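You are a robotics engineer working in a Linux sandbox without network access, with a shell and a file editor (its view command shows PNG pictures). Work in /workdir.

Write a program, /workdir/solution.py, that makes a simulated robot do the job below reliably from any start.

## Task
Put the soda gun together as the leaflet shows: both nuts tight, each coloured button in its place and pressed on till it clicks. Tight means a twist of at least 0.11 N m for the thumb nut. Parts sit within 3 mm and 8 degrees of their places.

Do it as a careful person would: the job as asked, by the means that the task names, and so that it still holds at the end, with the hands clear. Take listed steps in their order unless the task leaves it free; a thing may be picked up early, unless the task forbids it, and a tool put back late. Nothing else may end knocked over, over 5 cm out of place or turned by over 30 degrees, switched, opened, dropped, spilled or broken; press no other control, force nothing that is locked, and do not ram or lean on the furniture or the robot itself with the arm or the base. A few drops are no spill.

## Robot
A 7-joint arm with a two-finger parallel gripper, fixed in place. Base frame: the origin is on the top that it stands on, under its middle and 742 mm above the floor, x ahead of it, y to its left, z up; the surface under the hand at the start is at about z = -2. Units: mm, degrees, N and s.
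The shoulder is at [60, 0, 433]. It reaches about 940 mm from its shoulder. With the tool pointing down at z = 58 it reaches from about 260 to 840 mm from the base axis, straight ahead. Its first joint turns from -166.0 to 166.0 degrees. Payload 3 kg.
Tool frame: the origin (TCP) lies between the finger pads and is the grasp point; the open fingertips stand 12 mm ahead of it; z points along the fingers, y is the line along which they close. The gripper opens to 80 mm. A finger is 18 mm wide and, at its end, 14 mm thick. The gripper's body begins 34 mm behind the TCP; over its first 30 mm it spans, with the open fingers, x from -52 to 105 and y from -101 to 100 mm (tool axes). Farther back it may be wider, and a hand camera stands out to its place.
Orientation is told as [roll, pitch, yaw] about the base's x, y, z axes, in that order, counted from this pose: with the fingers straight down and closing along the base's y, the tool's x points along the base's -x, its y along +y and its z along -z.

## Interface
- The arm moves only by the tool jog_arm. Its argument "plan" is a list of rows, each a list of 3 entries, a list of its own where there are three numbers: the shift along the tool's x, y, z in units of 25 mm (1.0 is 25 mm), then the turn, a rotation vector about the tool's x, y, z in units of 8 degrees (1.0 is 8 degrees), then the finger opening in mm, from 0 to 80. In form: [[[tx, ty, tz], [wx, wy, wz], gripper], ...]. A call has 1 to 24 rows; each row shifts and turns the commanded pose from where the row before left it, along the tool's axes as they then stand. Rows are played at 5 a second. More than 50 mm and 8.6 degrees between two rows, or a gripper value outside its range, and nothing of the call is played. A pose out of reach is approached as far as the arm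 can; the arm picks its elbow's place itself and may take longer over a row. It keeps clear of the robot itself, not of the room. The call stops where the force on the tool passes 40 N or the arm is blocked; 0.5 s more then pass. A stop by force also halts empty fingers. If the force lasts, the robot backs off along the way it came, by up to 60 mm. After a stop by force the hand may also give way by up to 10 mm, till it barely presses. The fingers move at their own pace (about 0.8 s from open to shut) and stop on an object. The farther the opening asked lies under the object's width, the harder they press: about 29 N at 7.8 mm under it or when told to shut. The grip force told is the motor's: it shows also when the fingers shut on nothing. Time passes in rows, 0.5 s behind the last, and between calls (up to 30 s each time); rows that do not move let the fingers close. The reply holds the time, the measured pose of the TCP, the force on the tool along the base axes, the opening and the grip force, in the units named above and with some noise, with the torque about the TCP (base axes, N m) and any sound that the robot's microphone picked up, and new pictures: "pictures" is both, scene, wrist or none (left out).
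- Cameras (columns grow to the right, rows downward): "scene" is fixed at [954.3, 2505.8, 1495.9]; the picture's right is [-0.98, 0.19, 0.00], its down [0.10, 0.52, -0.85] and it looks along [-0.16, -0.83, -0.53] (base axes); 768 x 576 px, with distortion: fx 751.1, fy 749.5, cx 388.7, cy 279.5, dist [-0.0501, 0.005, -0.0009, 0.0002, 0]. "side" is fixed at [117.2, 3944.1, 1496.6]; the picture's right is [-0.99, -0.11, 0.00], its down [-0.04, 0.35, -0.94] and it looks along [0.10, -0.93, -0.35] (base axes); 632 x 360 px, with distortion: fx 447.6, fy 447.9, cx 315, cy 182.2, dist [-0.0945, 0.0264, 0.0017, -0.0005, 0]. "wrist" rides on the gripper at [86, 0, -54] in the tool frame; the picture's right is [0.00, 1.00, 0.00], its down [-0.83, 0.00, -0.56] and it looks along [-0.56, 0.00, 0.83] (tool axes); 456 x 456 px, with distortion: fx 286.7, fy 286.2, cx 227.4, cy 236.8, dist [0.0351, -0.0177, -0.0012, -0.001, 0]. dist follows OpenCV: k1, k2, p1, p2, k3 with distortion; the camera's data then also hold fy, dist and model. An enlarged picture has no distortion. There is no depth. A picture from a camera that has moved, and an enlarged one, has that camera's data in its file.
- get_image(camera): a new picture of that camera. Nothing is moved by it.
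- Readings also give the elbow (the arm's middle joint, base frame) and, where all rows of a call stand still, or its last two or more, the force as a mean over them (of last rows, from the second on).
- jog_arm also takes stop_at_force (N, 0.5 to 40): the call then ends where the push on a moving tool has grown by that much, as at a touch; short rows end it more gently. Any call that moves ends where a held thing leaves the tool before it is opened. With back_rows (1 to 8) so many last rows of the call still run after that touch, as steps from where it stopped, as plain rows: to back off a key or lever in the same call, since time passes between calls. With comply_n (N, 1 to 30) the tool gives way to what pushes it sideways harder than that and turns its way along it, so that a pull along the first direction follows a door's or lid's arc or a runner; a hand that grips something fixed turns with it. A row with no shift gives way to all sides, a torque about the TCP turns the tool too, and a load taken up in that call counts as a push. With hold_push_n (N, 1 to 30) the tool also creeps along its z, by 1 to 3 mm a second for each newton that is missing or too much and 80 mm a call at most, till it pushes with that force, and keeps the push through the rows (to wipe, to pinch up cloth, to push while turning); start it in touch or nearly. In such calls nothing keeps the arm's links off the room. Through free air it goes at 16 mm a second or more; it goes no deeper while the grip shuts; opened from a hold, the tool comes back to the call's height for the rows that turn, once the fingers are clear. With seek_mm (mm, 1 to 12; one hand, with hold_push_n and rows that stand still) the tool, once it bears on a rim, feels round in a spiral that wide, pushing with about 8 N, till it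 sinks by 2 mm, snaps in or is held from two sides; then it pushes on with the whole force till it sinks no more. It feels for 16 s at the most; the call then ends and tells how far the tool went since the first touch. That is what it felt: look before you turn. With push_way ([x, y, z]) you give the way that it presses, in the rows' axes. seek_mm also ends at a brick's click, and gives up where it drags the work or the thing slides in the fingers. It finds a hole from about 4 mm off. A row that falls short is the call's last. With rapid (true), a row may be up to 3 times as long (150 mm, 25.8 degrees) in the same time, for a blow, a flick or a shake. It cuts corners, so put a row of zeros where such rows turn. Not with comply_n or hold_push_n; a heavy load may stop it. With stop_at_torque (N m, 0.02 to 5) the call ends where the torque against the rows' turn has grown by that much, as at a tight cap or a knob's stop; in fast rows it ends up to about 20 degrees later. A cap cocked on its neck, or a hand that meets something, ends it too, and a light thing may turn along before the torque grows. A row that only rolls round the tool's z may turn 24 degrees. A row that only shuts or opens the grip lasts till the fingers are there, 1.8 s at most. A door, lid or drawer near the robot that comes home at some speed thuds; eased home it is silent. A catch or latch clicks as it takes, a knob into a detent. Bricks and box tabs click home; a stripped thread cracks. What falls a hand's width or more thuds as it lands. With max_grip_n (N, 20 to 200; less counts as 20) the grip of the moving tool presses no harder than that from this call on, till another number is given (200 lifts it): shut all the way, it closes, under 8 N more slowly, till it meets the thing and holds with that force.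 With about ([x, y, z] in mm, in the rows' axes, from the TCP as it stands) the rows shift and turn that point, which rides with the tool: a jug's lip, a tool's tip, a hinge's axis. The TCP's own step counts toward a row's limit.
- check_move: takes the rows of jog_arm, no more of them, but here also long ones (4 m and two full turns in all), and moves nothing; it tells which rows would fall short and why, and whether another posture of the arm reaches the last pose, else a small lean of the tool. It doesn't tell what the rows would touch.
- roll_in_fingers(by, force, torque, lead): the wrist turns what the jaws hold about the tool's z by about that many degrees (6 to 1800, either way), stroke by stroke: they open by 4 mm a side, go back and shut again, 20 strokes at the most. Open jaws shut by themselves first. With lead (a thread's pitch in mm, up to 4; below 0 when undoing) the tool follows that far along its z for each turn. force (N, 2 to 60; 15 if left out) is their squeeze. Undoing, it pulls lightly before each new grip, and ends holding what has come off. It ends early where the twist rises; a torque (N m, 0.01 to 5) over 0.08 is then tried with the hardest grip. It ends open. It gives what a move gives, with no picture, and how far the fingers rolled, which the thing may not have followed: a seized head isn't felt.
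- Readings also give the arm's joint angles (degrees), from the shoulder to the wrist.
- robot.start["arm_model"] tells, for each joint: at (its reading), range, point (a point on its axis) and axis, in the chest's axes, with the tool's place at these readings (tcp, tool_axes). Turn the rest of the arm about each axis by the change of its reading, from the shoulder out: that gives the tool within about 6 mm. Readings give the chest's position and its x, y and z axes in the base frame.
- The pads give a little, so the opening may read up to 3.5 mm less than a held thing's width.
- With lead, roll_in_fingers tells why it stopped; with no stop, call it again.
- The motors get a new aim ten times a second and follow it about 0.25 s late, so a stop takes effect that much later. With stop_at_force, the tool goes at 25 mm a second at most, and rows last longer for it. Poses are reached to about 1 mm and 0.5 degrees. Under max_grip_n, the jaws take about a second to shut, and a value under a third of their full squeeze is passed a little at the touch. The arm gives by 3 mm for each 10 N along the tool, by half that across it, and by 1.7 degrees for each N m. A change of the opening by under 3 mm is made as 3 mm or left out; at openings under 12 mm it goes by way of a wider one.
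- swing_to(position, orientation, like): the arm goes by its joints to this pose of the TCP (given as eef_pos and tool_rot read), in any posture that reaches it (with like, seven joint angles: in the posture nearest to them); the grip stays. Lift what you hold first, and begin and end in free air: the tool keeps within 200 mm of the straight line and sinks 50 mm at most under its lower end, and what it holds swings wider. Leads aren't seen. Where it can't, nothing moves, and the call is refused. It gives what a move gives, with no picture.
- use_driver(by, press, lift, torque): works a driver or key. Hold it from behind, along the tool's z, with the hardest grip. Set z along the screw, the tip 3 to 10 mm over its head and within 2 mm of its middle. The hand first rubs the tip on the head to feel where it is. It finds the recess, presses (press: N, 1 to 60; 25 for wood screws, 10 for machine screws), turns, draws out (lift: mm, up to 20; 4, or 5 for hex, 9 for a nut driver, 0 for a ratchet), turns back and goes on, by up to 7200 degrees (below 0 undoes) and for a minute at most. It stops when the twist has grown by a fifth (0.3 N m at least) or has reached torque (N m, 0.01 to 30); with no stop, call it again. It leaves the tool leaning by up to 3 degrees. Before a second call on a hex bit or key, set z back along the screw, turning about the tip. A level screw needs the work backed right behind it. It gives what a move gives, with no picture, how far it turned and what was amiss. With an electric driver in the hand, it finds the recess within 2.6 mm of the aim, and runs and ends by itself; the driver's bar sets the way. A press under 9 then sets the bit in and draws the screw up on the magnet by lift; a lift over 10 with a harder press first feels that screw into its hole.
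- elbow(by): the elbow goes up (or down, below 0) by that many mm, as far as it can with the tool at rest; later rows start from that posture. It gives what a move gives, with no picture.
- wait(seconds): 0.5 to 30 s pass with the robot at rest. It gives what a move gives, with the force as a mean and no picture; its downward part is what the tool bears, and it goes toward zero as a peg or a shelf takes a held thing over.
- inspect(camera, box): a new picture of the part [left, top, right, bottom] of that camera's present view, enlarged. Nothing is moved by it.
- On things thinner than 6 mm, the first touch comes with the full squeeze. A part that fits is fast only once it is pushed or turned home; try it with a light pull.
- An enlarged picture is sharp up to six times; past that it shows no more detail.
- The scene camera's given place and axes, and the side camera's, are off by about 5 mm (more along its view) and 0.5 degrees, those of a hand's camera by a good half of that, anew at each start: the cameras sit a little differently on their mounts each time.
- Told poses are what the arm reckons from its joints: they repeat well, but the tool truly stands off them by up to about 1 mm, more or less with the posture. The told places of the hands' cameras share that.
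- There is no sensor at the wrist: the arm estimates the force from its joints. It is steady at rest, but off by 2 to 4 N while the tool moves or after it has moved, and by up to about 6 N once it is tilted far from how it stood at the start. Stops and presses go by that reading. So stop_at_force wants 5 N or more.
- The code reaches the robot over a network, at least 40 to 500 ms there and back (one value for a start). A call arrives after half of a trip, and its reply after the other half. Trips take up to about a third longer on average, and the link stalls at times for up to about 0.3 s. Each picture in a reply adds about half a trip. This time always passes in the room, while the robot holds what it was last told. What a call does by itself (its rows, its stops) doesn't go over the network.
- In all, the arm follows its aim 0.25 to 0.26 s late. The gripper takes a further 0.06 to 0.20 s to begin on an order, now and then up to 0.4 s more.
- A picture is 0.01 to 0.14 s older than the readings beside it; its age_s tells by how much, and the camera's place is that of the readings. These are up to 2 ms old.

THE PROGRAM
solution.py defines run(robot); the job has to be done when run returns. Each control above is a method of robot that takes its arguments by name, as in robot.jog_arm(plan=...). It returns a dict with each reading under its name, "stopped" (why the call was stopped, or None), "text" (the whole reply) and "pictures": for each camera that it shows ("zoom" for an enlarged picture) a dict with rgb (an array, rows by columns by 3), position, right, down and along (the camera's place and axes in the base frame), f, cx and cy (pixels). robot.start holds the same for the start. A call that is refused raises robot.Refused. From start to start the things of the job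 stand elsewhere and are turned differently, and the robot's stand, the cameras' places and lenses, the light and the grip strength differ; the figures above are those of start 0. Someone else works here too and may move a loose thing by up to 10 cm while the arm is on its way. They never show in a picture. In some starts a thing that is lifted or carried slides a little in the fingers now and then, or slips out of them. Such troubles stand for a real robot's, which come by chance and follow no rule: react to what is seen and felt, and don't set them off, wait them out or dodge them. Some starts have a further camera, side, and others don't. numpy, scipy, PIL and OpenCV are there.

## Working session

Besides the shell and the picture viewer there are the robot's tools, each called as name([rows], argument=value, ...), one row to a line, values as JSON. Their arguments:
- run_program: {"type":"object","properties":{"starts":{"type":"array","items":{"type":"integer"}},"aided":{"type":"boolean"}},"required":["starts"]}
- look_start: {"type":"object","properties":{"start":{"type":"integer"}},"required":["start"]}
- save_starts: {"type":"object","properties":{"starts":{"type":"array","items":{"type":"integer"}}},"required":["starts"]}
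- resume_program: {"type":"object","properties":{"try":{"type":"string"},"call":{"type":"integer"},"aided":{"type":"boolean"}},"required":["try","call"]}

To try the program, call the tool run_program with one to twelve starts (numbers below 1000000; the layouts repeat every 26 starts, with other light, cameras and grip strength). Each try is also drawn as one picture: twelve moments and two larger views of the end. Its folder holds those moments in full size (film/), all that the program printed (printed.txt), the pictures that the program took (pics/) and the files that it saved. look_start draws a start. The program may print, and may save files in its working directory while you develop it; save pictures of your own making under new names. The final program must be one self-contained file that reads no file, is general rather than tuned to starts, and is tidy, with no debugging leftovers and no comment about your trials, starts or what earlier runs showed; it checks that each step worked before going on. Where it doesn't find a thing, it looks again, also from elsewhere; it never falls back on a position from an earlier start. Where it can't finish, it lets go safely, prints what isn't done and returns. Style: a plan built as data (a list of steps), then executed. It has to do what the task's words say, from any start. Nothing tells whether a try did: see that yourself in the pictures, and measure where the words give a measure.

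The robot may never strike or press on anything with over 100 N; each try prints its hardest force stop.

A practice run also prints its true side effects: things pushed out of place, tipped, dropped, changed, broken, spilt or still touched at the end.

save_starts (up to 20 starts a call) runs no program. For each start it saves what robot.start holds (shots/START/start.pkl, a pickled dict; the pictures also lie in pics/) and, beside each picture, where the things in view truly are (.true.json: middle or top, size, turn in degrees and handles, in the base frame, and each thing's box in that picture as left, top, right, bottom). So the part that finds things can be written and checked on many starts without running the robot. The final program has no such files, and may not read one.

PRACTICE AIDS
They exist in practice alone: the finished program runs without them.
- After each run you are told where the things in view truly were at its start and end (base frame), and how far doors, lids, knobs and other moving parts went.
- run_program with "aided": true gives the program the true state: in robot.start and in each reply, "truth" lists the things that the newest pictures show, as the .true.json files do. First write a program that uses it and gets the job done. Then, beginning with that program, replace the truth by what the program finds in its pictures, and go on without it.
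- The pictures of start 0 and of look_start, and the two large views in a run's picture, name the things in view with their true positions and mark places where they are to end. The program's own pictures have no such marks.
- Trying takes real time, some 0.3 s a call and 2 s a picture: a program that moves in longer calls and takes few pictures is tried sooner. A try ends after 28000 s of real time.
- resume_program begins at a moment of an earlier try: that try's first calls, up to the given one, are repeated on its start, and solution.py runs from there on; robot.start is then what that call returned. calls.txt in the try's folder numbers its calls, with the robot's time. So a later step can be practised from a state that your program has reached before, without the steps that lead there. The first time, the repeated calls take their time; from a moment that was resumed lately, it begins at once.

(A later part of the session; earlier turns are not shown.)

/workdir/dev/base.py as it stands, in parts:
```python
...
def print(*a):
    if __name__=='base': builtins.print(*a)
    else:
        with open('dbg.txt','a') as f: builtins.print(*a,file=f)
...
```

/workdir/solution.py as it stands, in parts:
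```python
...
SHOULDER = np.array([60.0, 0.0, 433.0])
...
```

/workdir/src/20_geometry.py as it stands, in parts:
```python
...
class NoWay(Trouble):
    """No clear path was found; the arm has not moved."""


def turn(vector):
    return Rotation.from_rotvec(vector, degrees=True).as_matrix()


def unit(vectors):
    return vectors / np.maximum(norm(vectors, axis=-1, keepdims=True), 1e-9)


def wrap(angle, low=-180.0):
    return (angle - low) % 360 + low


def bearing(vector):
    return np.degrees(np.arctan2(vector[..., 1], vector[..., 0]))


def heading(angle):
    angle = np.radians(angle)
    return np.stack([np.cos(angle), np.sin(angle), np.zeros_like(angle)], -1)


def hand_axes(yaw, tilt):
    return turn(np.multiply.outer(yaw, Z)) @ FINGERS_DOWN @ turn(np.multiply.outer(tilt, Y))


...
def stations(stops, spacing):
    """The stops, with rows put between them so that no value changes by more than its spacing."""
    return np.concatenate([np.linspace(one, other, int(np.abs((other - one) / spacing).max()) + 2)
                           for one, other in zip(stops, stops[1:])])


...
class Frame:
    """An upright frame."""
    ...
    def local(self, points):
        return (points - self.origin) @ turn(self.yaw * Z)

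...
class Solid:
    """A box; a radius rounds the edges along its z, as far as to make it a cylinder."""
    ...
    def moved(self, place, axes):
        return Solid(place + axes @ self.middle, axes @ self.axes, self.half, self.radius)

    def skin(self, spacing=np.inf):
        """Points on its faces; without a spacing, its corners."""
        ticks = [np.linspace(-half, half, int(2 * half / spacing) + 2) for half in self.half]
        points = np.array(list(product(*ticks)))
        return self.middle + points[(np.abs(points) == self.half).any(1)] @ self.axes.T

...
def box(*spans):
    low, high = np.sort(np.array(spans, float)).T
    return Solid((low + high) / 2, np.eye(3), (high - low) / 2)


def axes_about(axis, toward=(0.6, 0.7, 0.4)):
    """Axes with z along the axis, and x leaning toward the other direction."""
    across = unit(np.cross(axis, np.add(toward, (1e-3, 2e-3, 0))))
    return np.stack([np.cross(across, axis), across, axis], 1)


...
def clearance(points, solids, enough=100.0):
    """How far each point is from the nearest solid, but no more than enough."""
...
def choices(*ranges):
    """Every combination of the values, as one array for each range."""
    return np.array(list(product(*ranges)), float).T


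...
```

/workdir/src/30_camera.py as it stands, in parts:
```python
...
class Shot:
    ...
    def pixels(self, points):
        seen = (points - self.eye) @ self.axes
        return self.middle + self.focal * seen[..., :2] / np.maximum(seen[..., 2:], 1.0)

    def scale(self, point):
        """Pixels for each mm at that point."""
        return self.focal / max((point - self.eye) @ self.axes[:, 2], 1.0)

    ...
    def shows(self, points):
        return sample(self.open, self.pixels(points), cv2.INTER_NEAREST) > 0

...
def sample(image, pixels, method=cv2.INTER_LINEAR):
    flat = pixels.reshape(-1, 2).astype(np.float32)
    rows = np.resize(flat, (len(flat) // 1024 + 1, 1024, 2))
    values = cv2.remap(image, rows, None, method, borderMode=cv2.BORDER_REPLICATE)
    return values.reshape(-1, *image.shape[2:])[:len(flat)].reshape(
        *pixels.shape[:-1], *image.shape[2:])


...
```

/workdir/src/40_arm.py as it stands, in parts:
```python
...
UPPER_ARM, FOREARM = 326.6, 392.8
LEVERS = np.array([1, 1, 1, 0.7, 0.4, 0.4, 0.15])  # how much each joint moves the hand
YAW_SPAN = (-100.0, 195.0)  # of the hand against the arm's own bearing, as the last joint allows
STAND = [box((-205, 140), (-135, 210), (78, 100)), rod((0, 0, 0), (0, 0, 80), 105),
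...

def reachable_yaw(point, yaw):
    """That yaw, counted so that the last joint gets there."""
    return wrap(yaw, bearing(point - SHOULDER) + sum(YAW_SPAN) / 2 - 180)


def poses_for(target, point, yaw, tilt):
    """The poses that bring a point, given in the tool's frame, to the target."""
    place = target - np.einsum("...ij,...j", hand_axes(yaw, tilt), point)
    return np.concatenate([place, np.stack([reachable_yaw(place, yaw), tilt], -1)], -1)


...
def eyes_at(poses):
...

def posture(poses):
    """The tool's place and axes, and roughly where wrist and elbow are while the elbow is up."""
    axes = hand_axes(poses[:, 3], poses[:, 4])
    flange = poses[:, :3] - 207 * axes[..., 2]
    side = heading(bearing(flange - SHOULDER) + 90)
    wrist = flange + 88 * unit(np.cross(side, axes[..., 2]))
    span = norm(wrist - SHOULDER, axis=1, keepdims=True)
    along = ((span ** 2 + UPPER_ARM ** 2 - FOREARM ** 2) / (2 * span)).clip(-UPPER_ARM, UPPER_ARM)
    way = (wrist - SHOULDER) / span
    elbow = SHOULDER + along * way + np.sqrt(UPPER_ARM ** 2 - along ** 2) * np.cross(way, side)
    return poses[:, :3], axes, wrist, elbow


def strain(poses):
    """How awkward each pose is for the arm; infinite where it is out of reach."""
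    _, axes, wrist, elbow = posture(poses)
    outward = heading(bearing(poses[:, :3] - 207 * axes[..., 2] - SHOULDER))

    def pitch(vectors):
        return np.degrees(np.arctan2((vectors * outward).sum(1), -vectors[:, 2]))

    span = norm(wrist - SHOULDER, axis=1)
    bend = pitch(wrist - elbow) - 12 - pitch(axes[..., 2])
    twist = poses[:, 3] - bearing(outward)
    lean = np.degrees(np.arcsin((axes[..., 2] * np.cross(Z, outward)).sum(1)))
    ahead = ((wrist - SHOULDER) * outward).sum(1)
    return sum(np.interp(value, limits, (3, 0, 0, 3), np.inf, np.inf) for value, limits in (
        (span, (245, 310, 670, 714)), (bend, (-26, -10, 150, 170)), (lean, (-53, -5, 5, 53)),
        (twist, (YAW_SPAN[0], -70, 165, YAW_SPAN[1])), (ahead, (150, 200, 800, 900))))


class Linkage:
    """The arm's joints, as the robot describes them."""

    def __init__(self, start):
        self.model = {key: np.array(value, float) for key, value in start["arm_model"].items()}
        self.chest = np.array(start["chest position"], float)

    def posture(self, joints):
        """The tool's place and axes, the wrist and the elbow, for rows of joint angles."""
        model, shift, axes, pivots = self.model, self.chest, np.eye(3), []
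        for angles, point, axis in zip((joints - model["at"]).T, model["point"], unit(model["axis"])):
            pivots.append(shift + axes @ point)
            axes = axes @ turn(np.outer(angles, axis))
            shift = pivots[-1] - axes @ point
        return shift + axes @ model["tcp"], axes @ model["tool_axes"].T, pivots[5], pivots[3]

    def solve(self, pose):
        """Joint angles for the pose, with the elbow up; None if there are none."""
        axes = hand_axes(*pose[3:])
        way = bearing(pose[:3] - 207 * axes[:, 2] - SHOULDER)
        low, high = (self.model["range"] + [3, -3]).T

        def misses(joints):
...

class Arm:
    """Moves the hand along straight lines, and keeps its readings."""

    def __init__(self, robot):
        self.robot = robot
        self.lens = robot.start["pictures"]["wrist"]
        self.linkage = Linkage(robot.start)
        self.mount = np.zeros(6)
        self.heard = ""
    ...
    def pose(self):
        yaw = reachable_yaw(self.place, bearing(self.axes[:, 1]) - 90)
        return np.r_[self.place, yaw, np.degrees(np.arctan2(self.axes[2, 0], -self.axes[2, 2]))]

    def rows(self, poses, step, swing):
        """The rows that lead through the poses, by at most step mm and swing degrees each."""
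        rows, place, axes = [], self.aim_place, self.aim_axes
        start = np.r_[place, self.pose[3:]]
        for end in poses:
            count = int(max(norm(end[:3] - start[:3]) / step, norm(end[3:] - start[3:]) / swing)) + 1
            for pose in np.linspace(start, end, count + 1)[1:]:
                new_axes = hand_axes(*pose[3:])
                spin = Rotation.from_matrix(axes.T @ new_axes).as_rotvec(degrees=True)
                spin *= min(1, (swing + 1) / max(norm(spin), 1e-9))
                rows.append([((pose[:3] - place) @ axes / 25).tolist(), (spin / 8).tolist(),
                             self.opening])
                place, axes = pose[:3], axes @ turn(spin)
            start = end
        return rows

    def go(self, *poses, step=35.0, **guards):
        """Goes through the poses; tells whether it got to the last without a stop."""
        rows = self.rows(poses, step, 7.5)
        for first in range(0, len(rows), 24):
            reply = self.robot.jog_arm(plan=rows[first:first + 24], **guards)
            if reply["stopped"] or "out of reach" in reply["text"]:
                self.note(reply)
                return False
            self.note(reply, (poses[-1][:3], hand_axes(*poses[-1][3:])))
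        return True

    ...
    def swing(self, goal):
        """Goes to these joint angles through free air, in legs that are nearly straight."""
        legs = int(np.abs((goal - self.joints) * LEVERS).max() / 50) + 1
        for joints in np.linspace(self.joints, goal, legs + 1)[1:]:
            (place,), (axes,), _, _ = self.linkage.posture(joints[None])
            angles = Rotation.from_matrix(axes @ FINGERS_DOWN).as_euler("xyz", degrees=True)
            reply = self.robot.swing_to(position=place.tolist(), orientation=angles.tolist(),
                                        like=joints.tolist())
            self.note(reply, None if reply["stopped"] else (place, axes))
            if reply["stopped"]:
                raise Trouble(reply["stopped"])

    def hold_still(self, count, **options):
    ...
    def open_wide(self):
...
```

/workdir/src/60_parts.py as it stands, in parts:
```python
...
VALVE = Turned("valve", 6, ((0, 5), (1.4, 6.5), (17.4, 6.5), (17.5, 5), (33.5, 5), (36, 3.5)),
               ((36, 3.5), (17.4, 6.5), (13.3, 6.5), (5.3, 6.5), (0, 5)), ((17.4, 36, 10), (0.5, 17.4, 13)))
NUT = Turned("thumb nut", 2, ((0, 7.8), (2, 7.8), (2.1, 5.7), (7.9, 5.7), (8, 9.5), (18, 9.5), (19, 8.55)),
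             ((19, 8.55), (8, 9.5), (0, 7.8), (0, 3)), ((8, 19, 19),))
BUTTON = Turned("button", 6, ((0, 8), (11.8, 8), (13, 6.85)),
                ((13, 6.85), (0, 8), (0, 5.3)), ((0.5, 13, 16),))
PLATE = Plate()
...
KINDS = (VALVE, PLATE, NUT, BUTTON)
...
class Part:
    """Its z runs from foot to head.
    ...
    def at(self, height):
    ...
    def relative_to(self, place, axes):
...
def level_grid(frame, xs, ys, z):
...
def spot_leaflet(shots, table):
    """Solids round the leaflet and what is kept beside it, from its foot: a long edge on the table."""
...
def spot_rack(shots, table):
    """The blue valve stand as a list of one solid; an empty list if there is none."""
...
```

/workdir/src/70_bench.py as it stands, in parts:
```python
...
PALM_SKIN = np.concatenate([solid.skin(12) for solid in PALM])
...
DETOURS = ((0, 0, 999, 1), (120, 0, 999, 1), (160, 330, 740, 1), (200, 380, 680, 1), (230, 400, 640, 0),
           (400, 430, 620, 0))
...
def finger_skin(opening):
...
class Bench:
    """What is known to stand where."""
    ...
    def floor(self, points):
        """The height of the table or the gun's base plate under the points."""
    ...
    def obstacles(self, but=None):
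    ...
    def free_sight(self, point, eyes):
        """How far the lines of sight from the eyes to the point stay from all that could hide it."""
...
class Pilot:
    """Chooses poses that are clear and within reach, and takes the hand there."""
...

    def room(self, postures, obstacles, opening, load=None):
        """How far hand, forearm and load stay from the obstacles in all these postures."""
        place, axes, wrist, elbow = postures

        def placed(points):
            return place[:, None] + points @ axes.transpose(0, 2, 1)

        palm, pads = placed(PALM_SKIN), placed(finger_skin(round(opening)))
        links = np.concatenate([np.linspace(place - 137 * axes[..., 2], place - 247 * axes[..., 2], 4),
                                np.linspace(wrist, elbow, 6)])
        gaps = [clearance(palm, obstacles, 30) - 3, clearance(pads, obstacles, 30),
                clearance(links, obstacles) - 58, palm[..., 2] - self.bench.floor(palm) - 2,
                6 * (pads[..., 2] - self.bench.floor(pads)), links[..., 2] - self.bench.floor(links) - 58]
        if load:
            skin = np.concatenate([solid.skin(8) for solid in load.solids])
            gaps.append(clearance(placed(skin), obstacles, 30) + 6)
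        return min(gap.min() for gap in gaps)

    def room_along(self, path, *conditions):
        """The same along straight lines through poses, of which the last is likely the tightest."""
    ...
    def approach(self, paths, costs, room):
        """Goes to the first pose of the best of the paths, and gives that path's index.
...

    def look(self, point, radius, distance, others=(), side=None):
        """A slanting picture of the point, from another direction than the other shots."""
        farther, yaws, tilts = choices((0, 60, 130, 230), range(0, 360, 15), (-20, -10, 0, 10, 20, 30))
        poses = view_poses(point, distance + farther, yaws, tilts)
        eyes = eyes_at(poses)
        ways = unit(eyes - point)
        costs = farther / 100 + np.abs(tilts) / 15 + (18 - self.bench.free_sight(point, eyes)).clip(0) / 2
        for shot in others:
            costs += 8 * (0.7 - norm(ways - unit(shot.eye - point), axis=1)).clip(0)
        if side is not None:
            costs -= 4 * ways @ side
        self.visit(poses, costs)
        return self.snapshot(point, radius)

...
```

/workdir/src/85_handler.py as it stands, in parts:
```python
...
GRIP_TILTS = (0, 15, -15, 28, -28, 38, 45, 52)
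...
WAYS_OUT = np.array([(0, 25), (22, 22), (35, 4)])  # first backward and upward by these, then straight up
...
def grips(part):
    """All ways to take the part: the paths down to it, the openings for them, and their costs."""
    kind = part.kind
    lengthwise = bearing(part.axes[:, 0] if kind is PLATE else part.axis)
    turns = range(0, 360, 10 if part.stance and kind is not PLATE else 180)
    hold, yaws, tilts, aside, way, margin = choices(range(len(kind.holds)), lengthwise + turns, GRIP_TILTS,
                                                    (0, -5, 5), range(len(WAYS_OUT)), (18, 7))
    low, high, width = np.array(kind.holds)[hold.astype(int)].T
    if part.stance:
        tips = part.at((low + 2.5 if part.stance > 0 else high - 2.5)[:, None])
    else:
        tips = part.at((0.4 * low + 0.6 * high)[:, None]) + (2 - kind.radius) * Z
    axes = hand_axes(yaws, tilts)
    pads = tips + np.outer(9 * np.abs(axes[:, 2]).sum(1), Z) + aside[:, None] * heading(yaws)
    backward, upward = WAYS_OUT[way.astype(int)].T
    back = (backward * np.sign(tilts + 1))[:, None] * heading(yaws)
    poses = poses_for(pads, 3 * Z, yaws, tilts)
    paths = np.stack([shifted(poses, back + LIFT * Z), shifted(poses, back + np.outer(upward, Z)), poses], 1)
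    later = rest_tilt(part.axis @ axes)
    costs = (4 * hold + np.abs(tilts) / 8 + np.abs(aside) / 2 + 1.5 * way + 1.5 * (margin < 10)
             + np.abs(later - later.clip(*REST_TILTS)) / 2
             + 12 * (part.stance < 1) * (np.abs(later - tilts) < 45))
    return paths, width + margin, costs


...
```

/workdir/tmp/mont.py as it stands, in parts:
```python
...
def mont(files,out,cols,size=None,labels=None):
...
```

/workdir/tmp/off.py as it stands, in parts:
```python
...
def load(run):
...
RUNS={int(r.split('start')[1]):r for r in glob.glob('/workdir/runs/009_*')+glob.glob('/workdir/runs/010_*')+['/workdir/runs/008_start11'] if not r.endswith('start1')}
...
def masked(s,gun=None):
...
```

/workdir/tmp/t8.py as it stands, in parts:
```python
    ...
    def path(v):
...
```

```bash
cd /workdir && cat > tmp/g1.py <<'EOF'
exec(open('/workdir/tmp/off.py').read())
import os,json
class Fake(Arm):
    def __init__(s,start):
        s.linkage=Linkage(start); s.width=80; s.opening=80; s.n=0; s.swing(s.linkage.solve(np.array([450,0,430,0,0.])))
    def swing(s,q):
        s.joints=q; (s.place,),(s.axes,),_,_=s.linkage.posture(q[None]); s.n+=1
if not os.path.exists('tmp/lay.pkl'):
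    D={}
    for st,run in sorted(RUNS.items()):
        S,ex,gun=load(run); b=Bench(gun); W=[masked(s,gun) for s in S if s.tag=='wide']
        tr=list(ex['truth'])
        for f in glob.glob('shots/%d/pics/*.true.json'%st): tr+=json.load(open(f))['things']
        D[st%26]=dict(st=st,gun=(gun.origin,gun.yaw),fur=[s.__dict__ for s in spot_leaflet(W,b.table)],rack=[s.__dict__ for s in spot_rack(W,b.table)],truth=tr)
    pickle.dump(D,open('tmp/lay.pkl','wb'))
D=pickle.load(open('tmp/lay.pkl','rb'))
start=pickle.load(open('shots/0/start.pkl','rb'))
def world(l):
    d=D[l]; b=Bench(Frame(*d['gun'])); b.furniture=[Solid(**s) for s in d['fur']]; b.low_things+=[Solid(**s) for s in d['rack']]
    for t in d['truth']:
        k={'valve':VALVE,'thumb nut':NUT,'button plate':PLATE}.get(t['name'],BUTTON if t['name'].endswith(' button') else None)
        c=np.array(t['centre'])
        if k and not any(norm(p.middle-c)<6 for p in b.loose):
            lying=k is VALVE and t['foot_top_z'][1]-t['foot_top_z'][0]<25
            b.loose.append(Part(k,c,axes_about(heading(float(t['yaw']))) if lying else turn(t['yaw']*Z)))
    return b
if __name__=='__main__':
  for l in sorted(D)[int(sys.argv[1])::2]:
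    b=world(l); arm=Fake(start); pilot=Pilot(arm,b); out=[]; t0=time.time(); N=len(b.loose)
    for kind in KINDS:
        for part in sorted([p for p in b.loose if p.kind is kind], key=lambda one: -clearance(one.middle + 15 * Z, b.obstacles(one))):
            paths,op,costs=grips(part); hidden=b.free_sight(part.middle,eyes_at(paths[:,0]))<6; obs=b.obstacles(but=part); n=[0]
            def room(i):
                n[0]+=1
                return pilot.room_along(paths[i],obs,op[i],part.relative_to(paths[i,-1,:3],hand_axes(*paths[i,-1,3:])))
            tag='%s%s(%d,%d)r%d'%(kind.name[:1] if kind is not PLATE else 'P','' if part.stance else 'L',*b.gun.local(part.middle)[:2],norm((part.middle-SHOULDER)[:2]))
            try:
                i=pilot.approach(paths,costs+3*hidden,room)
                if costs[i]>0.1 or room(i)<4 or hidden[i]: out.append('%s t%d c%.0f o%d rm%.1f n%d%s'%(tag,paths[i,0,4],costs[i],op[i],room(i),n[0],' H'*int(hidden[i])))
            except NoWay: out.append(tag+' NOWAY n%d'%n[0])
            b.loose.remove(part)
    print(l,N,'%.0fs'%(time.time()-t0),' | '.join(out),flush=True)
EOF
python3 - <<'EOF'
import sys; sys.argv=['x','100']
exec(open('/workdir/tmp/g1.py').read())
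EOF
export OMP_NUM_THREADS=1; (timeout 500 python3 tmp/g1.py 0 > tmp/o0.txt 2>&1 &  timeout 500 python3 tmp/g1.py 1 > tmp/o1.txt 2>&1; wait); cat tmp/o0.txt tmp/o1.txt | sort -n
```

```text
0 15 5s v(231,229)r761 t-15 c2 o28 rm27.0 n2 | v(-41,51)r492 t15 c3 o28 rm7.5 n310 | v(132,84)r660 t0 c0 o28 rm3.7 n216 | t(-321,-92)r311 t15 c2 o37 rm14.2 n2 | b(-430,-74)r236 t28 c4 o34 rm27.0 n2 | b(-292,-44)r298 t15 c2 o34 rm16.3 n5
2 15 10s v(371,-84)r791 t-15 c2 o28 rm27.0 n2 | v(45,37)r446 t-15 c4 o28 rm4.1 n2164 | b(-367,-136)r260 t-28 c4 o34 rm11.2 n2 | b(-96,124)r296 t15 c2 o34 rm12.3 n11 | b(12,-80)r453 t-15 c2 o34 rm14.5 n90
3 15 30s v(132,-7)r245 NOWAY n3924 | v(56,45)r273 t45 c7 o28 rm5.5 n3557 | v(68,-36)r311 t15 c4 o28 rm6.2 n1864 H
4 15 12s v(-11,-68)r495 t0 c2 o28 rm11.1 n38 | v(56,34)r388 t-15 c6 o28 rm3.6 n3024 | t(-336,32)r768 t15 c2 o37 rm27.0 n2 | t(176,142)r244 t-28 c4 o37 rm18.4 n2 | b(-353,-71)r811 t28 c4 o34 rm17.4 n2 | b(-69,-90)r556 t15 c2 o34 rm12.4 n84
5 15 6s v(371,-8)r815 t-15 c2 o28 rm27.0 n2 | t(-261,57)r190 t28 c4 o37 rm10.4 n13 | b(-331,-139)r302 t-15 c2 o34 rm23.7 n2 | b(-290,-26)r222 t15 c3 o34 rm10.6 n27 | b(-140,-79)r367 t38 c5 o34 rm5.6 n944
6 15 5s v(294,-76)r826 t-28 c4 o28 rm7.9 n5 | v(62,51)r658 t15 c3 o28 rm6.3 n409 | P(109,-115)r637 NOWAY n172 | b(-291,-124)r264 t15 c2 o34 rm16.5 n2 | b(-299,-61)r299 t15 c2 o34 rm12.7 n4
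7 15 12s v(329,125)r787 t-15 c2 o28 rm27.0 n2 | P(158,-130)r693 NOWAY n74 | t(-221,-45)r333 t52 c12 o26 rm2.7 n3163 | b(-70,-86)r474 t15 c2 o34 rm13.3 n59
8 15 4s v(320,119)r837 t-28 c4 o28 rm27.0 n2 | v(229,-131)r788 t-15 c2 o28 rm20.7 n2 | v(297,-66)r835 t-28 c4 o28 rm11.7 n5 | t(185,-168)r759 t-15 c2 o37 rm10.8 n2 | b(-226,204)r302 t15 c2 o34 rm19.8 n6 | b(-349,-46)r236 t28 c4 o34 rm19.8 n2 | b(-298,-104)r313 t15 c2 o34 rm12.9 n4
9 15 6s v(-9,43)r533 t-15 c2 o28 rm6.0 n277 | b(-307,20)r303 t15 c2 o34 rm21.3 n2 | b(-379,94)r200 t38 c5 o34 rm21.3 n2 | b(-227,-61)r418 t-15 c3 o34 rm7.5 n730
10 15 17s v(328,-149)r826 t-28 c4 o28 rm10.1 n5 | v(291,-84)r768 t-15 c2 o28 rm22.9 n2 | b(-227,123)r210 t28 c4 o34 rm11.0 n8 | b(-186,136)r248 t28 c4 o34 rm11.2 n2 | b(-212,12)r273 NOWAY n2516 | b(-159,-53)r356 NOWAY n3178
11 15 10s v(351,-102)r797 t-15 c2 o28 rm25.1 n2 | P(131,-181)r633 t15 c2 o70 rm1.7 n98 | t(-223,15)r230 NOWAY n1730 | b(-177,175)r223 t38 c5 o34 rm15.7 n3 | b(-308,29)r161 t45 c6 o34 rm12.3 n5 | b(-233,81)r185 t28 c4 o34 rm10.6 n12 | b(-136,-89)r365 t28 c4 o34 rm9.7 n220 | b(-326,-129)r301 t15 c2 o34 rm11.6 n3 | b(-305,-89)r268 t15 c2 o34 rm11.4 n15
12 15 5s v(-40,55)r446 t-15 c2 o28 rm5.1 n421 | t(-137,-100)r471 t15 c2 o37 rm12.4 n82 | b(-160,126)r307 t15 c2 o34 rm10.4 n12 | b(-237,56)r288 t15 c2 o34 rm12.9 n8
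13 15 11s v(217,-90)r762 t-15 c2 o28 rm26.1 n2 | v(263,-124)r799 t-15 c2 o28 rm17.2 n2 | v(277,-70)r825 t-28 c4 o28 rm9.9 n3 | v(61,-56)r623 t-15 c2 o28 rm8.7 n139 | b(-165,-82)r404 t38 c9 o23 rm6.5 n2586
14 15 6s v(360,68)r805 t-15 c2 o28 rm27.0 n2 | P(110,-111)r510 t15 c2 o70 rm15.5 n6 | b(-249,-141)r167 NOWAY n1000
15 15 7s v(257,-151)r803 t-15 c2 o28 rm8.5 n9 | v(325,-29)r829 t-28 c4 o28 rm11.5 n2 | vL(126,-14)r632 t38 c21 o17 rm1.9 n510 | b(-395,51)r142 t45 c6 o34 rm14.5 n6 | b(-52,-87)r497 t15 c2 o34 rm7.8 n101 | b(-108,-74)r442 t38 c5 o34 rm10.0 n508
17 15 34s v(-117,48)r429 t0 c2 o28 rm5.6 n242 | v(-74,-28)r496 t38 c9 o28 rm2.1 n6929 | b(-262,42)r296 t15 c2 o34 rm10.2 n3 | b(-177,-67)r425 NOWAY n3496
18 15 8s v(356,97)r769 t-15 c2 o28 rm17.7 n2 | v(306,-94)r774 t-15 c2 o28 rm27.0 n2 | v(46,45)r480 t-15 c2 o28 rm6.7 n246 | t(-265,114)r169 t45 c6 o37 rm22.2 n2 | b(-149,198)r256 t28 c4 o34 rm19.5 n2 | b(-246,-1)r264 t45 c6 o34 rm10.3 n1718 | b(-156,-116)r410 t0 c2 o23 rm7.3 n85
19 15 16s v(35,-34)r556 t-28 c8 o28 rm4.1 n4241 | b(-322,26)r207 t38 c5 o34 rm14.4 n4 | b(-373,-129)r302 t15 c2 o34 rm17.9 n2 | b(-304,-71)r287 t15 c2 o34 rm14.1 n5 | b(-363,-51)r237 t28 c4 o34 rm17.9 n2
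20 15 4s v(219,-106)r760 t-15 c2 o28 rm12.8 n2 | v(271,-114)r812 t-15 c2 o28 rm13.5 n2 | v(256,-71)r783 t-15 c2 o28 rm10.5 n4 | b(-319,-66)r300 t15 c2 o34 rm8.8 n7 | b(-224,89)r276 t15 c2 o34 rm8.8 n53
21 15 5s v(274,-125)r808 t-15 c2 o28 rm27.0 n2 | vL(-20,115)r595 NOWAY n412 | b(-67,-75)r478 t-15 c2 o34 rm10.4 n114
22 15 4s v(366,-25)r847 t38 c5 o28 rm24.0 n2 | t(-183,-140)r455 t0 c2 o37 rm6.5 n116 | b(-300,-16)r288 t15 c2 o34 rm13.1 n4 | b(-357,-67)r314 t15 c2 o34 rm13.1 n2 | b(-275,135)r192 t45 c6 o34 rm13.1 n6 | b(-279,183)r167 t45 c6 o34 rm13.1 n2
23 15 7s vL(83,-76)r654 NOWAY n316 | v(261,-148)r846 t38 c5 o28 rm19.3 n2 | v(29,41)r574 t28 c5 o28 rm6.8 n1064 | t(-74,-71)r504 t15 c2 o37 rm15.2 n84 | b(-342,134)r196 t45 c6 o34 rm12.1 n17 | b(-343,-87)r290 t15 c2 o34 rm19.7 n2
24 15 7s v(69,55)r375 t0 c2 o28 rm4.5 n466 | v(-77,53)r506 t-15 c2 o28 rm5.7 n268 | P(122,-107)r448 NOWAY n198 | t(-385,-34)r825 t-28 c4 o37 rm17.7 n2 | t(-47,-65)r540 t15 c2 o37 rm7.9 n137 | b(-90,-99)r594 t15 c2 o34 rm12.9 n106 | b(-235,-22)r681 t-15 c2 o34 rm11.4 n61
25 15 17s v(21,33)r454 t38 c9 o28 rm4.0 n4707 | P(132,-93)r609 t15 c2 o70 rm10.4 n5 | t(-303,-20)r240 t28 c4 o37 rm12.9 n6 | b(-328,-86)r293 t15 c2 o34 rm13.6 n4 | b(-122,-109)r415 t15 c2 o34 rm12.3 n55 | b(-253,88)r185 t38 c5 o34 rm9.6 n8 | b(-273,36)r206 t28 c4 o34 rm10.3 n10
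```

```bash
cd /workdir && cat > tmp/g2.py <<'EOF'
import sys; A=sys.argv; sys.argv=['x','100']
exec(open('/workdir/tmp/g1.py').read())
cases=[(3,132,-7),(6,109,-115),(7,158,-130),(24,122,-107),(10,-190,-20),(11,-223,15),(14,-249,-141),(17,-177,-67),(21,-20,115),(23,83,-76),(15,126,-14),(7,-221,-45)]
ims=[]
for l,x,y in cases:
    S,ex,gun=load(RUNS[D[l]['st']]); b=world(l); c=b.table.at([x,y,0])
    S=[masked(s) for s in S if s.tag!='gun']; S=[s for s in S if s.shows(c[None])[0]]
    P=c+np.array([[a,b_,0] for a in (-70,0,70) for b_ in (-70,0,70)])
    s=max(S,key=lambda s:unit(s.eye-c)[2]+s.shows(P).mean()+0.1*s.scale(c))
    k=1.6; G=level_grid(b.table,np.arange(x-115,x+115,1/k),np.arange(y+115,y-115,-1/k),5)
    im=sample(s.rgb,s.pixels(G))[...,::-1].astype(np.uint8).copy()
    for so in b.screens+b.furniture[:1]:
        pts=so.skin() if so is not b.furniture[0] else np.array([p for p in so.skin(8) if abs(p[2]-b.table.origin[2])<4])
        u=(b.table.local(pts)[:,:2]-[x-115,y+115])*[k,-k]
        cv2.polylines(im,[cv2.convexHull(u.astype(np.int32))],True,(0,255,0),1)
    ims.append(im)
mont(ims,'tmp/a.png',4,(368,368),['%d %d,%d'%c for c in cases])
EOF
python3 tmp/g2.py
```

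```text
(no output)
```

View /workdir/tmp/a.png

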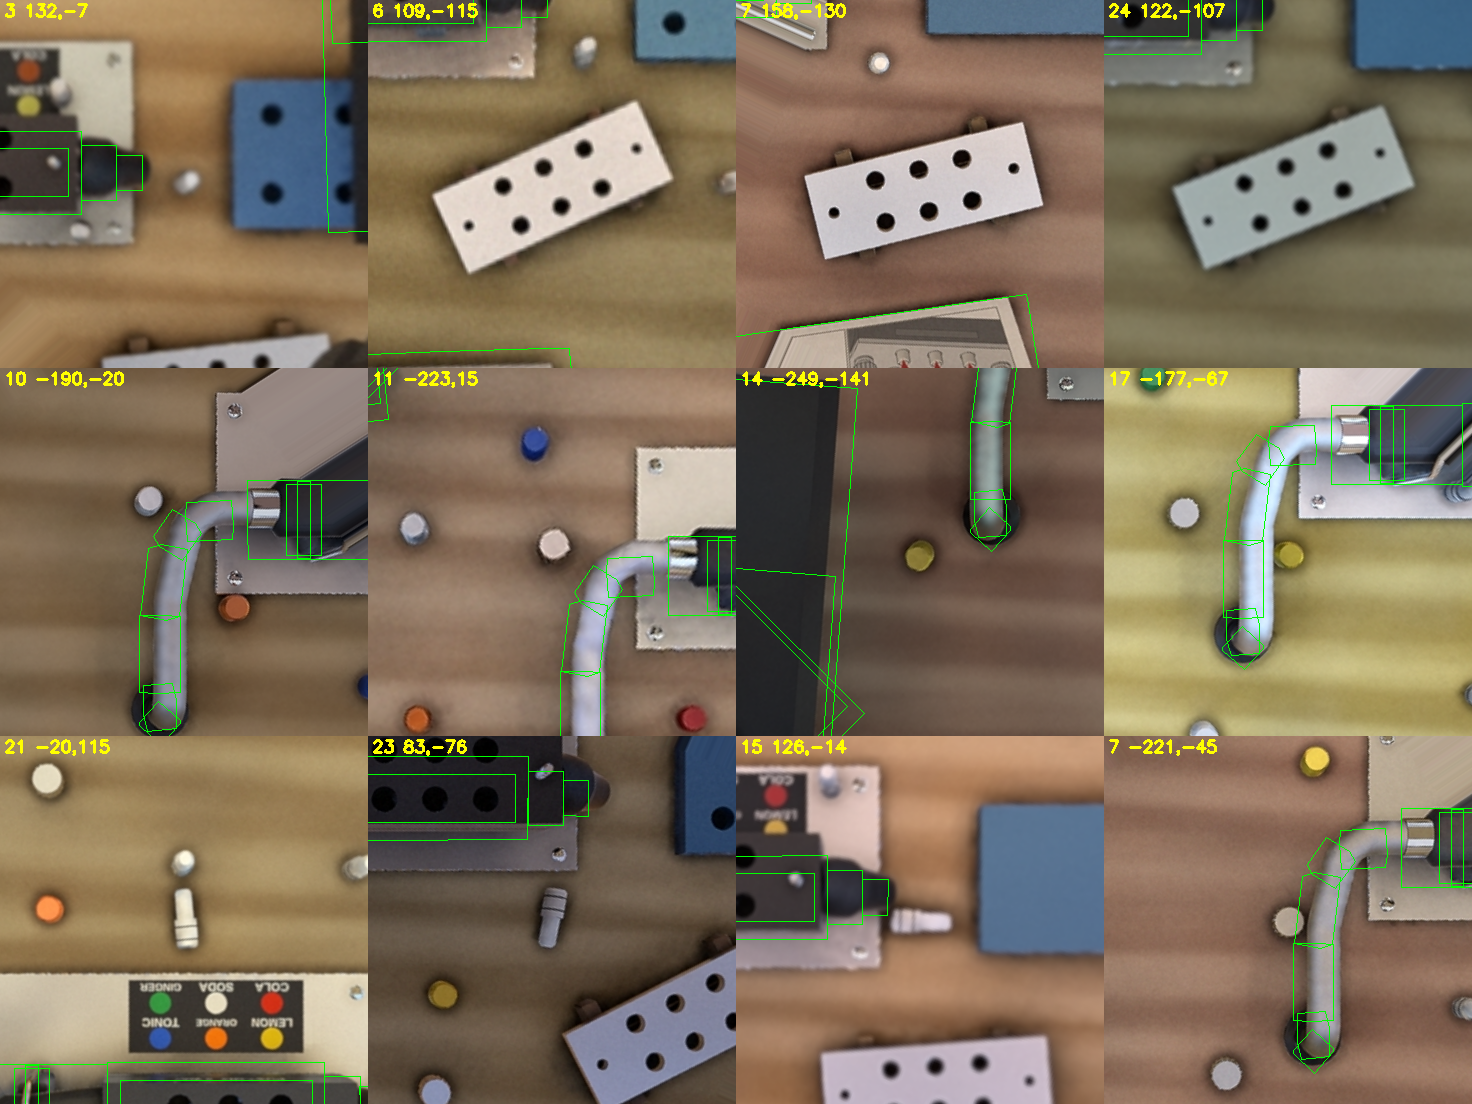

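```bash
cd /workdir && python3 - <<'EOF'
import pickle; print(pickle.load(open('shots/0/start.pkl','rb'))['arm_model']['range'])
p='src/40_arm.py'; s=open(p).read()
s=s.replace(s[s.index('def reachable_yaw'):s.index('def poses_for')],'')
s=s.replace("np.stack([reachable_yaw(place, yaw), tilt], -1)","np.stack([yaw, tilt], -1)")
s=s.replace(s[s.index('YAW_SPAN ='):s.index('STAND =')],'')
old=s[s.index('def posture(poses):'):s.index('class Arm:')]
new='''def strain(poses):
    """Roughly how awkward each pose is for the arm; infinite where it is surely out of reach."""
    pointing = hand_axes(poses[:, 3], poses[:, 4])[..., 2]
    flange = poses[:, :3] - 207 * pointing - SHOULDER
    outward, side = heading(bearing(flange)), heading(bearing(flange) + 90)
    wrist = flange + 88 * unit(np.cross(side, pointing))
    span = norm(wrist, axis=1)

    def pitch(vectors):
        return np.degrees(np.arctan2((vectors * outward).sum(1), -vectors[:, 2]))

    fold = np.arccos(((span ** 2 + FOREARM ** 2 - UPPER_ARM ** 2) / (2 * span * FOREARM)).clip(-1, 1))
    bend = pitch(wrist) - np.degrees(fold) - 12 - pitch(pointing)
    twist = wrap(poses[:, 3] - bearing(flange), -132)
    lean = np.degrees(np.arcsin((pointing * side).sum(1)))
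    costs = sum(np.interp(value, limits, (3, 0, 0, 3), 8, 8) for value, limits in (
        (span, (245, 310, 670, 714)), (bend, (-26, -10, 150, 170)), (lean, (-53, -5, 5, 53)),
        (twist, (-100, -70, 165, 195)), ((wrist * outward).sum(1), (150, 200, 800, 900))))
    return np.where(span < 730, costs.clip(0, 10), np.inf)


class Linkage:
    """The arm's joints, as the robot describes them. Postures are rows of joint angles."""

    def __init__(self, start):
        self.model = {key: np.array(value, float) for key, value in start["arm_model"].items()}
        self.chest = np.array(start["chest position"], float)
        self.low, self.high = (self.model["range"] + [4, -4]).T

    def frames(self, postures):
        """The tool's place and axes, and a point and the direction of each joint's axis."""
        model, shift, pivots, hinges = self.model, self.chest, [], []
        axes = np.tile(np.eye(3), (len(postures), 1, 1))
        for angles, point, axis in zip((postures - model["at"]).T, model["point"], unit(model["axis"])):
            pivots.append(shift + axes @ point)
            hinges.append(axes @ axis)
            axes = axes @ turn(np.outer(angles, axis))
            shift = pivots[-1] - axes @ point
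        return (shift + axes @ model["tcp"], axes @ model["tool_axes"].T,
                np.stack(pivots, 1), np.stack(hinges, 1))

    def solve(self, pose, postures):
        """The postures that reach the pose, as far as they are found from the given ones."""
        goal = hand_axes(*pose[3:])
        for _ in range(30 if len(postures) else 0):
            place, axes, pivots, hinges = self.frames(postures)
            spin = Rotation.from_matrix(goal @ axes.transpose(0, 2, 1)).as_rotvec()
            miss = np.c_[(pose[:3] - place) / 300, spin]
            there = norm(miss, axis=1) < 1e-3
            slopes = np.concatenate([np.cross(hinges, place[:, None] - pivots) / 300, hinges], 2)
            slopes[(postures <= self.low) | (postures >= self.high)] *= 0.2
            damped = slopes.transpose(0, 2, 1) @ slopes + 1e-3 * np.eye(6)
            steps = np.degrees(slopes @ np.linalg.solve(damped, miss[..., None]))[..., 0]
            steps /= np.maximum(np.abs(steps).max(1, keepdims=True) / 25, 1)
            postures = (postures + steps).clip(self.low, self.high)
            if there.all():
                break
        return postures[there] if len(postures) else postures

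    def postures_for(self, pose):
        """Postures that reach the pose, with the elbow and the wrist turned in various ways."""
        way = bearing(pose[:3] - 207 * hand_axes(*pose[3:])[:, 2] - SHOULDER)
        seeds = [[way - elbow, 30, elbow, 125, wrist, 30, wrap(way - pose[3] - wrist, self.low[6] - 15)]
                 for elbow, wrist in product((0, -35, 35), (0, -80, 80, -155, 155))]
        return self.solve(pose, np.clip(seeds, self.low, self.high))

    def discomfort(self, postures):
        cramp = (12 - np.minimum(postures - self.low, self.high - postures)).clip(0).sum(1)
        return np.abs(postures[:, 2]) + np.abs(postures[:, 4]) / 2 + 5 * cramp


'''
s=s.replace(old,new)
s=s.replace('''        yaw = reachable_yaw(self.place, bearing(self.axes[:, 1]) - 90)
        return np.r_[self.place, yaw, np.degrees(np.arctan2(self.axes[2, 0], -self.axes[2, 2]))]''','''        tilt = np.degrees(np.arctan2(self.axes[2, 0], -self.axes[2, 2]))
        return np.r_[self.place, bearing(self.axes[:, 1]) - 90, tilt]''')
s=s.replace('''        for end in poses:
            count =''','''        for end in poses:
            end = np.r_[end[:3], wrap(end[3], start[3] - 180), end[4]]
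            count =''')
s=s.replace("def rows(self, poses, step, swing):","def rows(self, poses, step, swing=7.5):").replace("self.rows(poses, step, 7.5)","self.rows(poses, step)")
s=s.replace("self.linkage.posture(joints[None])","self.linkage.frames(joints[None])")
s=s.replace('''            reply = self.robot.swing_to(position=place.tolist(), orientation=angles.tolist(),
                                        like=joints.tolist())
''','''            try:
                reply = self.robot.swing_to(position=place.tolist(), orientation=angles.tolist(),
                                            like=joints.tolist())
            except self.robot.Refused as refusal:
                raise NoWay(refusal) from None
''')
open(p,'w').write(s)

p='src/20_geometry.py'; s=open(p).read()
s=s.replace('"""No clear path was found; the arm has not moved."""','"""No clear path was found; the hand is still in free air."""')
open(p,'w').write(s)

p='src/70_bench.py'; s=open(p).read()
old=s[s.index('    def room(self'):s.index('    def look(self')]
new='''    def hand_room(self, place, axes, obstacles, opening, load=None):
        """How far the hand and its load stay from the obstacles, at the least."""
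        def placed(points):
            return place[:, None] + points @ axes.transpose(0, 2, 1)

        palm, pads = placed(PALM_SKIN), placed(finger_skin(round(opening)))
        gaps = [clearance(palm, obstacles, 30) - 2, clearance(pads, obstacles, 30),
                palm[..., 2] - self.bench.floor(palm) - 2, 6 * (pads[..., 2] - self.bench.floor(pads))]
        if load:
            skin = np.concatenate([solid.skin(8) for solid in load.solids])
            gaps.append(clearance(placed(skin), obstacles, 30) + 6)
        return min(gap.min() for gap in gaps)

    def room_along(self, path, *conditions):
        """The same along straight lines through poses, of which the last is likely the tightest."""
        def room(poses):
            return self.hand_room(poses[:, :3], hand_axes(poses[:, 3], poses[:, 4]), *conditions)

        at_end = room(path[-1:])
        return at_end if at_end < 0.5 or len(path) == 1 else room(stations(path, 9))

    def arm_room(self, postures):
        """How far wrist and forearm stay from the table and the large things, in each posture."""
        place, axes, pivots, hinges = self.arm.linkage.frames(postures)
        links = np.concatenate([np.linspace(place - 137 * axes[..., 2], place - 247 * axes[..., 2], 4),
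                                np.linspace(pivots[:, 5], pivots[:, 3], 6),
                                [pivots[:, 5] + 45 * hinges[:, 5], pivots[:, 5] - 45 * hinges[:, 5]]])
        gaps = clearance(links, self.bench.screens + self.bench.furniture)
        return np.minimum(gaps, links[..., 2] - self.bench.floor(links)).min(0) - 58

    def posture_for(self, path):
        """The best posture at the path's first pose from which the arm can follow it, or None."""
        linkage, rated = self.arm.linkage, []
        ends = linkage.postures_for(path[-1])
        if len(ends):
            rooms = self.arm_room(ends)
            costs = linkage.discomfort(ends) + 3 * (20 - rooms).clip(0)
            rated = [ends[index] for index in costs.argsort() if rooms[index] > 0]
        starts = (start for end in rated for start in linkage.solve(path[0], end[None])
                  if np.abs(start - end).max() < 40 and self.arm_room(start[None])[0] > 0)
        return next(starts, None)

    def route(self, goal, last):
        """Postures that lead to the goal and its posture, as low as is safe."""
        arm, top = self.arm, self.bench.table.origin[2]
        obstacles = self.bench.obstacles() + [box((-2e3, 2e3), (-2e3, 2e3), (top - 200, top + 40))]

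        def rooms(postures):
            hand = self.hand_room(*arm.linkage.frames(postures)[:2], obstacles, arm.width, self.held)
            return np.array([hand, self.arm_room(postures).min()])

        ends = np.array([arm.joints, last])
        needed = np.minimum(20, rooms(ends) - 1)
        for height, near, far, lean in DETOURS:
            over = np.array([arm.pose, goal]) * [1, 1, 1, 1, lean]
            offsets = over[:, :2] - SHOULDER[:2]
            over[:, :2] = SHOULDER[:2] + unit(offsets) * norm(offsets, axis=1)[:, None].clip(near, far)
            over[:, 2] = over[:, 2].clip(top + height)
            stops = [stop for pose, end in zip(over, ends) for stop in arm.linkage.solve(pose, end[None])
                     if np.abs(stop - end).max() > 1]
            if (rooms(stations([ends[0], *stops, last], 2 / LEVERS)) >= needed).all():
                return [*stops, last]
        raise NoWay("no clear way was found")

    def approach(self, paths, costs, room):
        """Goes to the first pose of the best of the paths, and gives that path's index.

        room(index) tells how many mm a path has to spare; the fewer, the more it costs.
        """
        costs = (costs + strain(paths.reshape(-1, 5)).reshape(len(paths), -1).max(1)
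                 + np.abs(wrap(paths[:, 0, 3] - self.arm.pose[3])) / 200)
        queue = sorted((cost, True, index) for index, cost in enumerate(costs) if np.isfinite(cost))
        failed = np.zeros((0, 5))
        while queue and len(failed) < 150:
            cost, unchecked, index = heapq.heappop(queue)
            path = paths[index]
            if (np.abs(failed - path[-1]) < [12, 12, 12, 1, 1]).all(1).any():
                continue
            if unchecked:
                spare = room(index)
                if spare > 0.5:
                    heapq.heappush(queue, (cost + max(20 / spare - 2, 0), False, index))
                continue
            posture = self.posture_for(path)
            if posture is not None:
                with suppress(NoWay):
                    for stop in self.route(path[0], posture):
                        self.arm.swing(stop)
                    return index
            failed = np.r_[failed, path[-1:]]
        raise NoWay("no clear way was found")

    def visit(self, poses, costs):
        """Takes the open hand to the best of the poses that are well above the table."""
        obstacles, top = self.bench.obstacles(), self.bench.table.origin[2]
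        self.arm.open_wide()
        self.approach(poses[:, None], np.where(poses[:, 2] > top + 70, costs, np.inf),
                      lambda index: self.room_along(poses[[index]], obstacles, 80) - 10)

'''
s=s.replace(old,new)
open(p,'w').write(s)

p='src/60_parts.py'; s=open(p).read()
s=s.replace('''(0, 5)), ((17.4, 36, 10), (0.5, 17.4, 13)))''','''(0, 5)),
               ((17.4, 36, 10), (25, 36, 10), (0.5, 17.4, 13)))''')
s=s.replace('((8, 19, 19),))','((8, 19, 19), (11.5, 19, 19)))').replace('((0.5, 13, 16),))','((0.5, 13, 16), (5.5, 7.5, 16)))')
open(p,'w').write(s)
p='src/85_handler.py'; s=open(p).read()
s=s.replace('''    hold, yaws, tilts, aside, way, margin = choices(range(len(kind.holds)), lengthwise + turns, GRIP_TILTS,
                                                    (0, -5, 5), range(len(WAYS_OUT)), (18, 7))''','''    asides = (0, -11, 11, -22, 22) if kind is PLATE else (0, -5, 5)
    hold, yaws, tilts, aside, way, margin = choices(range(len(kind.holds)), lengthwise + turns, GRIP_TILTS,
                                                    asides, range(len(WAYS_OUT)), (18, 7))''')
s=s.replace('costs = (4 * hold','costs = (3 * hold')
open(p,'w').write(s)
p='tmp/g1.py'; s=open(p).read()
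s=s.replace("s.linkage.solve(np.array([450,0,430,0,0.]))","s.linkage.postures_for(np.array([450,0,430,0,0.]))[0]").replace("linkage.posture(","linkage.frames(")
s=s.replace("if costs[i]>0.1 or room(i)<4 or hidden[i]: out.append('%s t%d c%.0f o%d rm%.1f n%d%s'%(tag,paths[i,0,4],costs[i],op[i],room(i),n[0],' H'*int(hidden[i])))","if costs[i]>5 or room(i)<5 or hidden[i] or abs(arm.joints[[2,4]]).max()>60: out.append('%s t%d c%.0f o%d rm%.1f q%d,%d%s'%(tag,paths[i,0,4],costs[i],op[i],room(i),*arm.joints[[2,4]],' H'*int(hidden[i])))")
s=s.replace("axes_about(heading(float(t['yaw'])))","axes_about(heading(b.gun.yaw+{21:92.,23:-105.,15:-5.}[l]))")
open(p,'w').write(s)
EOF
export OMP_NUM_THREADS=1; (timeout 550 python3 tmp/g1.py 0 > tmp/o0.txt 2>&1 &  timeout 550 python3 tmp/g1.py 1 > tmp/o1.txt 2>&1; wait); cat tmp/o0.txt tmp/o1.txt | sort -n
```

```text
[[-164.0, 164.0], [-99.0, 99.0], [-164.0, 164.0], [6.0, 174.0], [-164.0, 164.0], [-33.0, 179.0], [-209.0, 119.0]]
0 15 7s v(132,84)r660 t0 c0 o28 rm3.7 q0,0
2 15 9s v(45,37)r446 t0 c6 o28 rm4.9 q0,0
3 15 23s v(132,-7)r245 t15 c2 o28 rm11.1 q-10,-126 | v(56,45)r273 t-15 c2 o28 rm6.2 q10,122 | v(68,-36)r311 t15 c4 o28 rm6.2 q-27,8 H
4 15 9s v(56,34)r388 t0 c6 o28 rm3.8 q0,0
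5 15 7s b(-140,-79)r367 t28 c4 o34 rm4.9 q1,18
6 15 6s P(109,-115)r637 t-28 c14 o70 rm2.7 q15,14
7 15 17s P(158,-130)r693 NOWAY n362 | t(-221,-45)r333 t-28 c5 o37 rm7.6 q2,140
8 15 5s 
9 15 7s 
10 15 33s b(-212,12)r273 t-28 c5 o34 rm8.9 q0,152 | b(-159,-53)r356 NOWAY n10368
11 15 8s P(131,-181)r633 t0 c0 o70 rm2.1 q0,0 | t(-223,15)r230 t0 c0 o37 rm7.5 q-5,138 | b(-308,29)r161 t45 c6 o34 rm14.5 q-3,-4
12 15 6s 
13 15 14s b(-165,-82)r404 t38 c9 o23 rm6.5 q-1,57
14 15 15s b(-249,-141)r167 t-28 c6 o34 rm4.5 q21,-45
15 15 7s vL(126,-14)r632 t-15 c12 o28 rm8.3 q-1,-1 | b(-395,51)r142 t45 c6 o34 rm14.5 q0,0
17 15 46s v(-74,-28)r496 t-28 c8 o28 rm2.1 q3,39 | b(-177,-67)r425 NOWAY n10368
18 15 8s t(-265,114)r169 t45 c6 o37 rm22.2 q-1,-2 | b(-246,-1)r264 t0 c0 o34 rm15.7 q0,-136
19 15 14s v(35,-34)r556 t-15 c6 o28 rm3.3 q-3,26
20 15 5s 
21 15 5s vL(-20,115)r595 t-28 c7 o28 rm3.9 q30,-56
22 15 5s b(-275,135)r192 t45 c6 o34 rm13.1 q3,2 | b(-279,183)r167 t45 c6 o34 rm13.1 q0,0
23 15 7s vL(83,-76)r654 t-28 c7 o28 rm10.3 q4,35 H | v(29,41)r574 t0 c3 o28 rm4.6 q0,0 | b(-342,134)r196 t45 c6 o34 rm13.1 q9,7
24 15 7s P(122,-107)r448 t-15 c13 o70 rm5.2 q-13,11
25 15 17s v(21,33)r454 t-15 c6 o28 rm2.8 q-26,8 | P(132,-93)r609 t0 c0 o70 rm5.0 q0,0
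```

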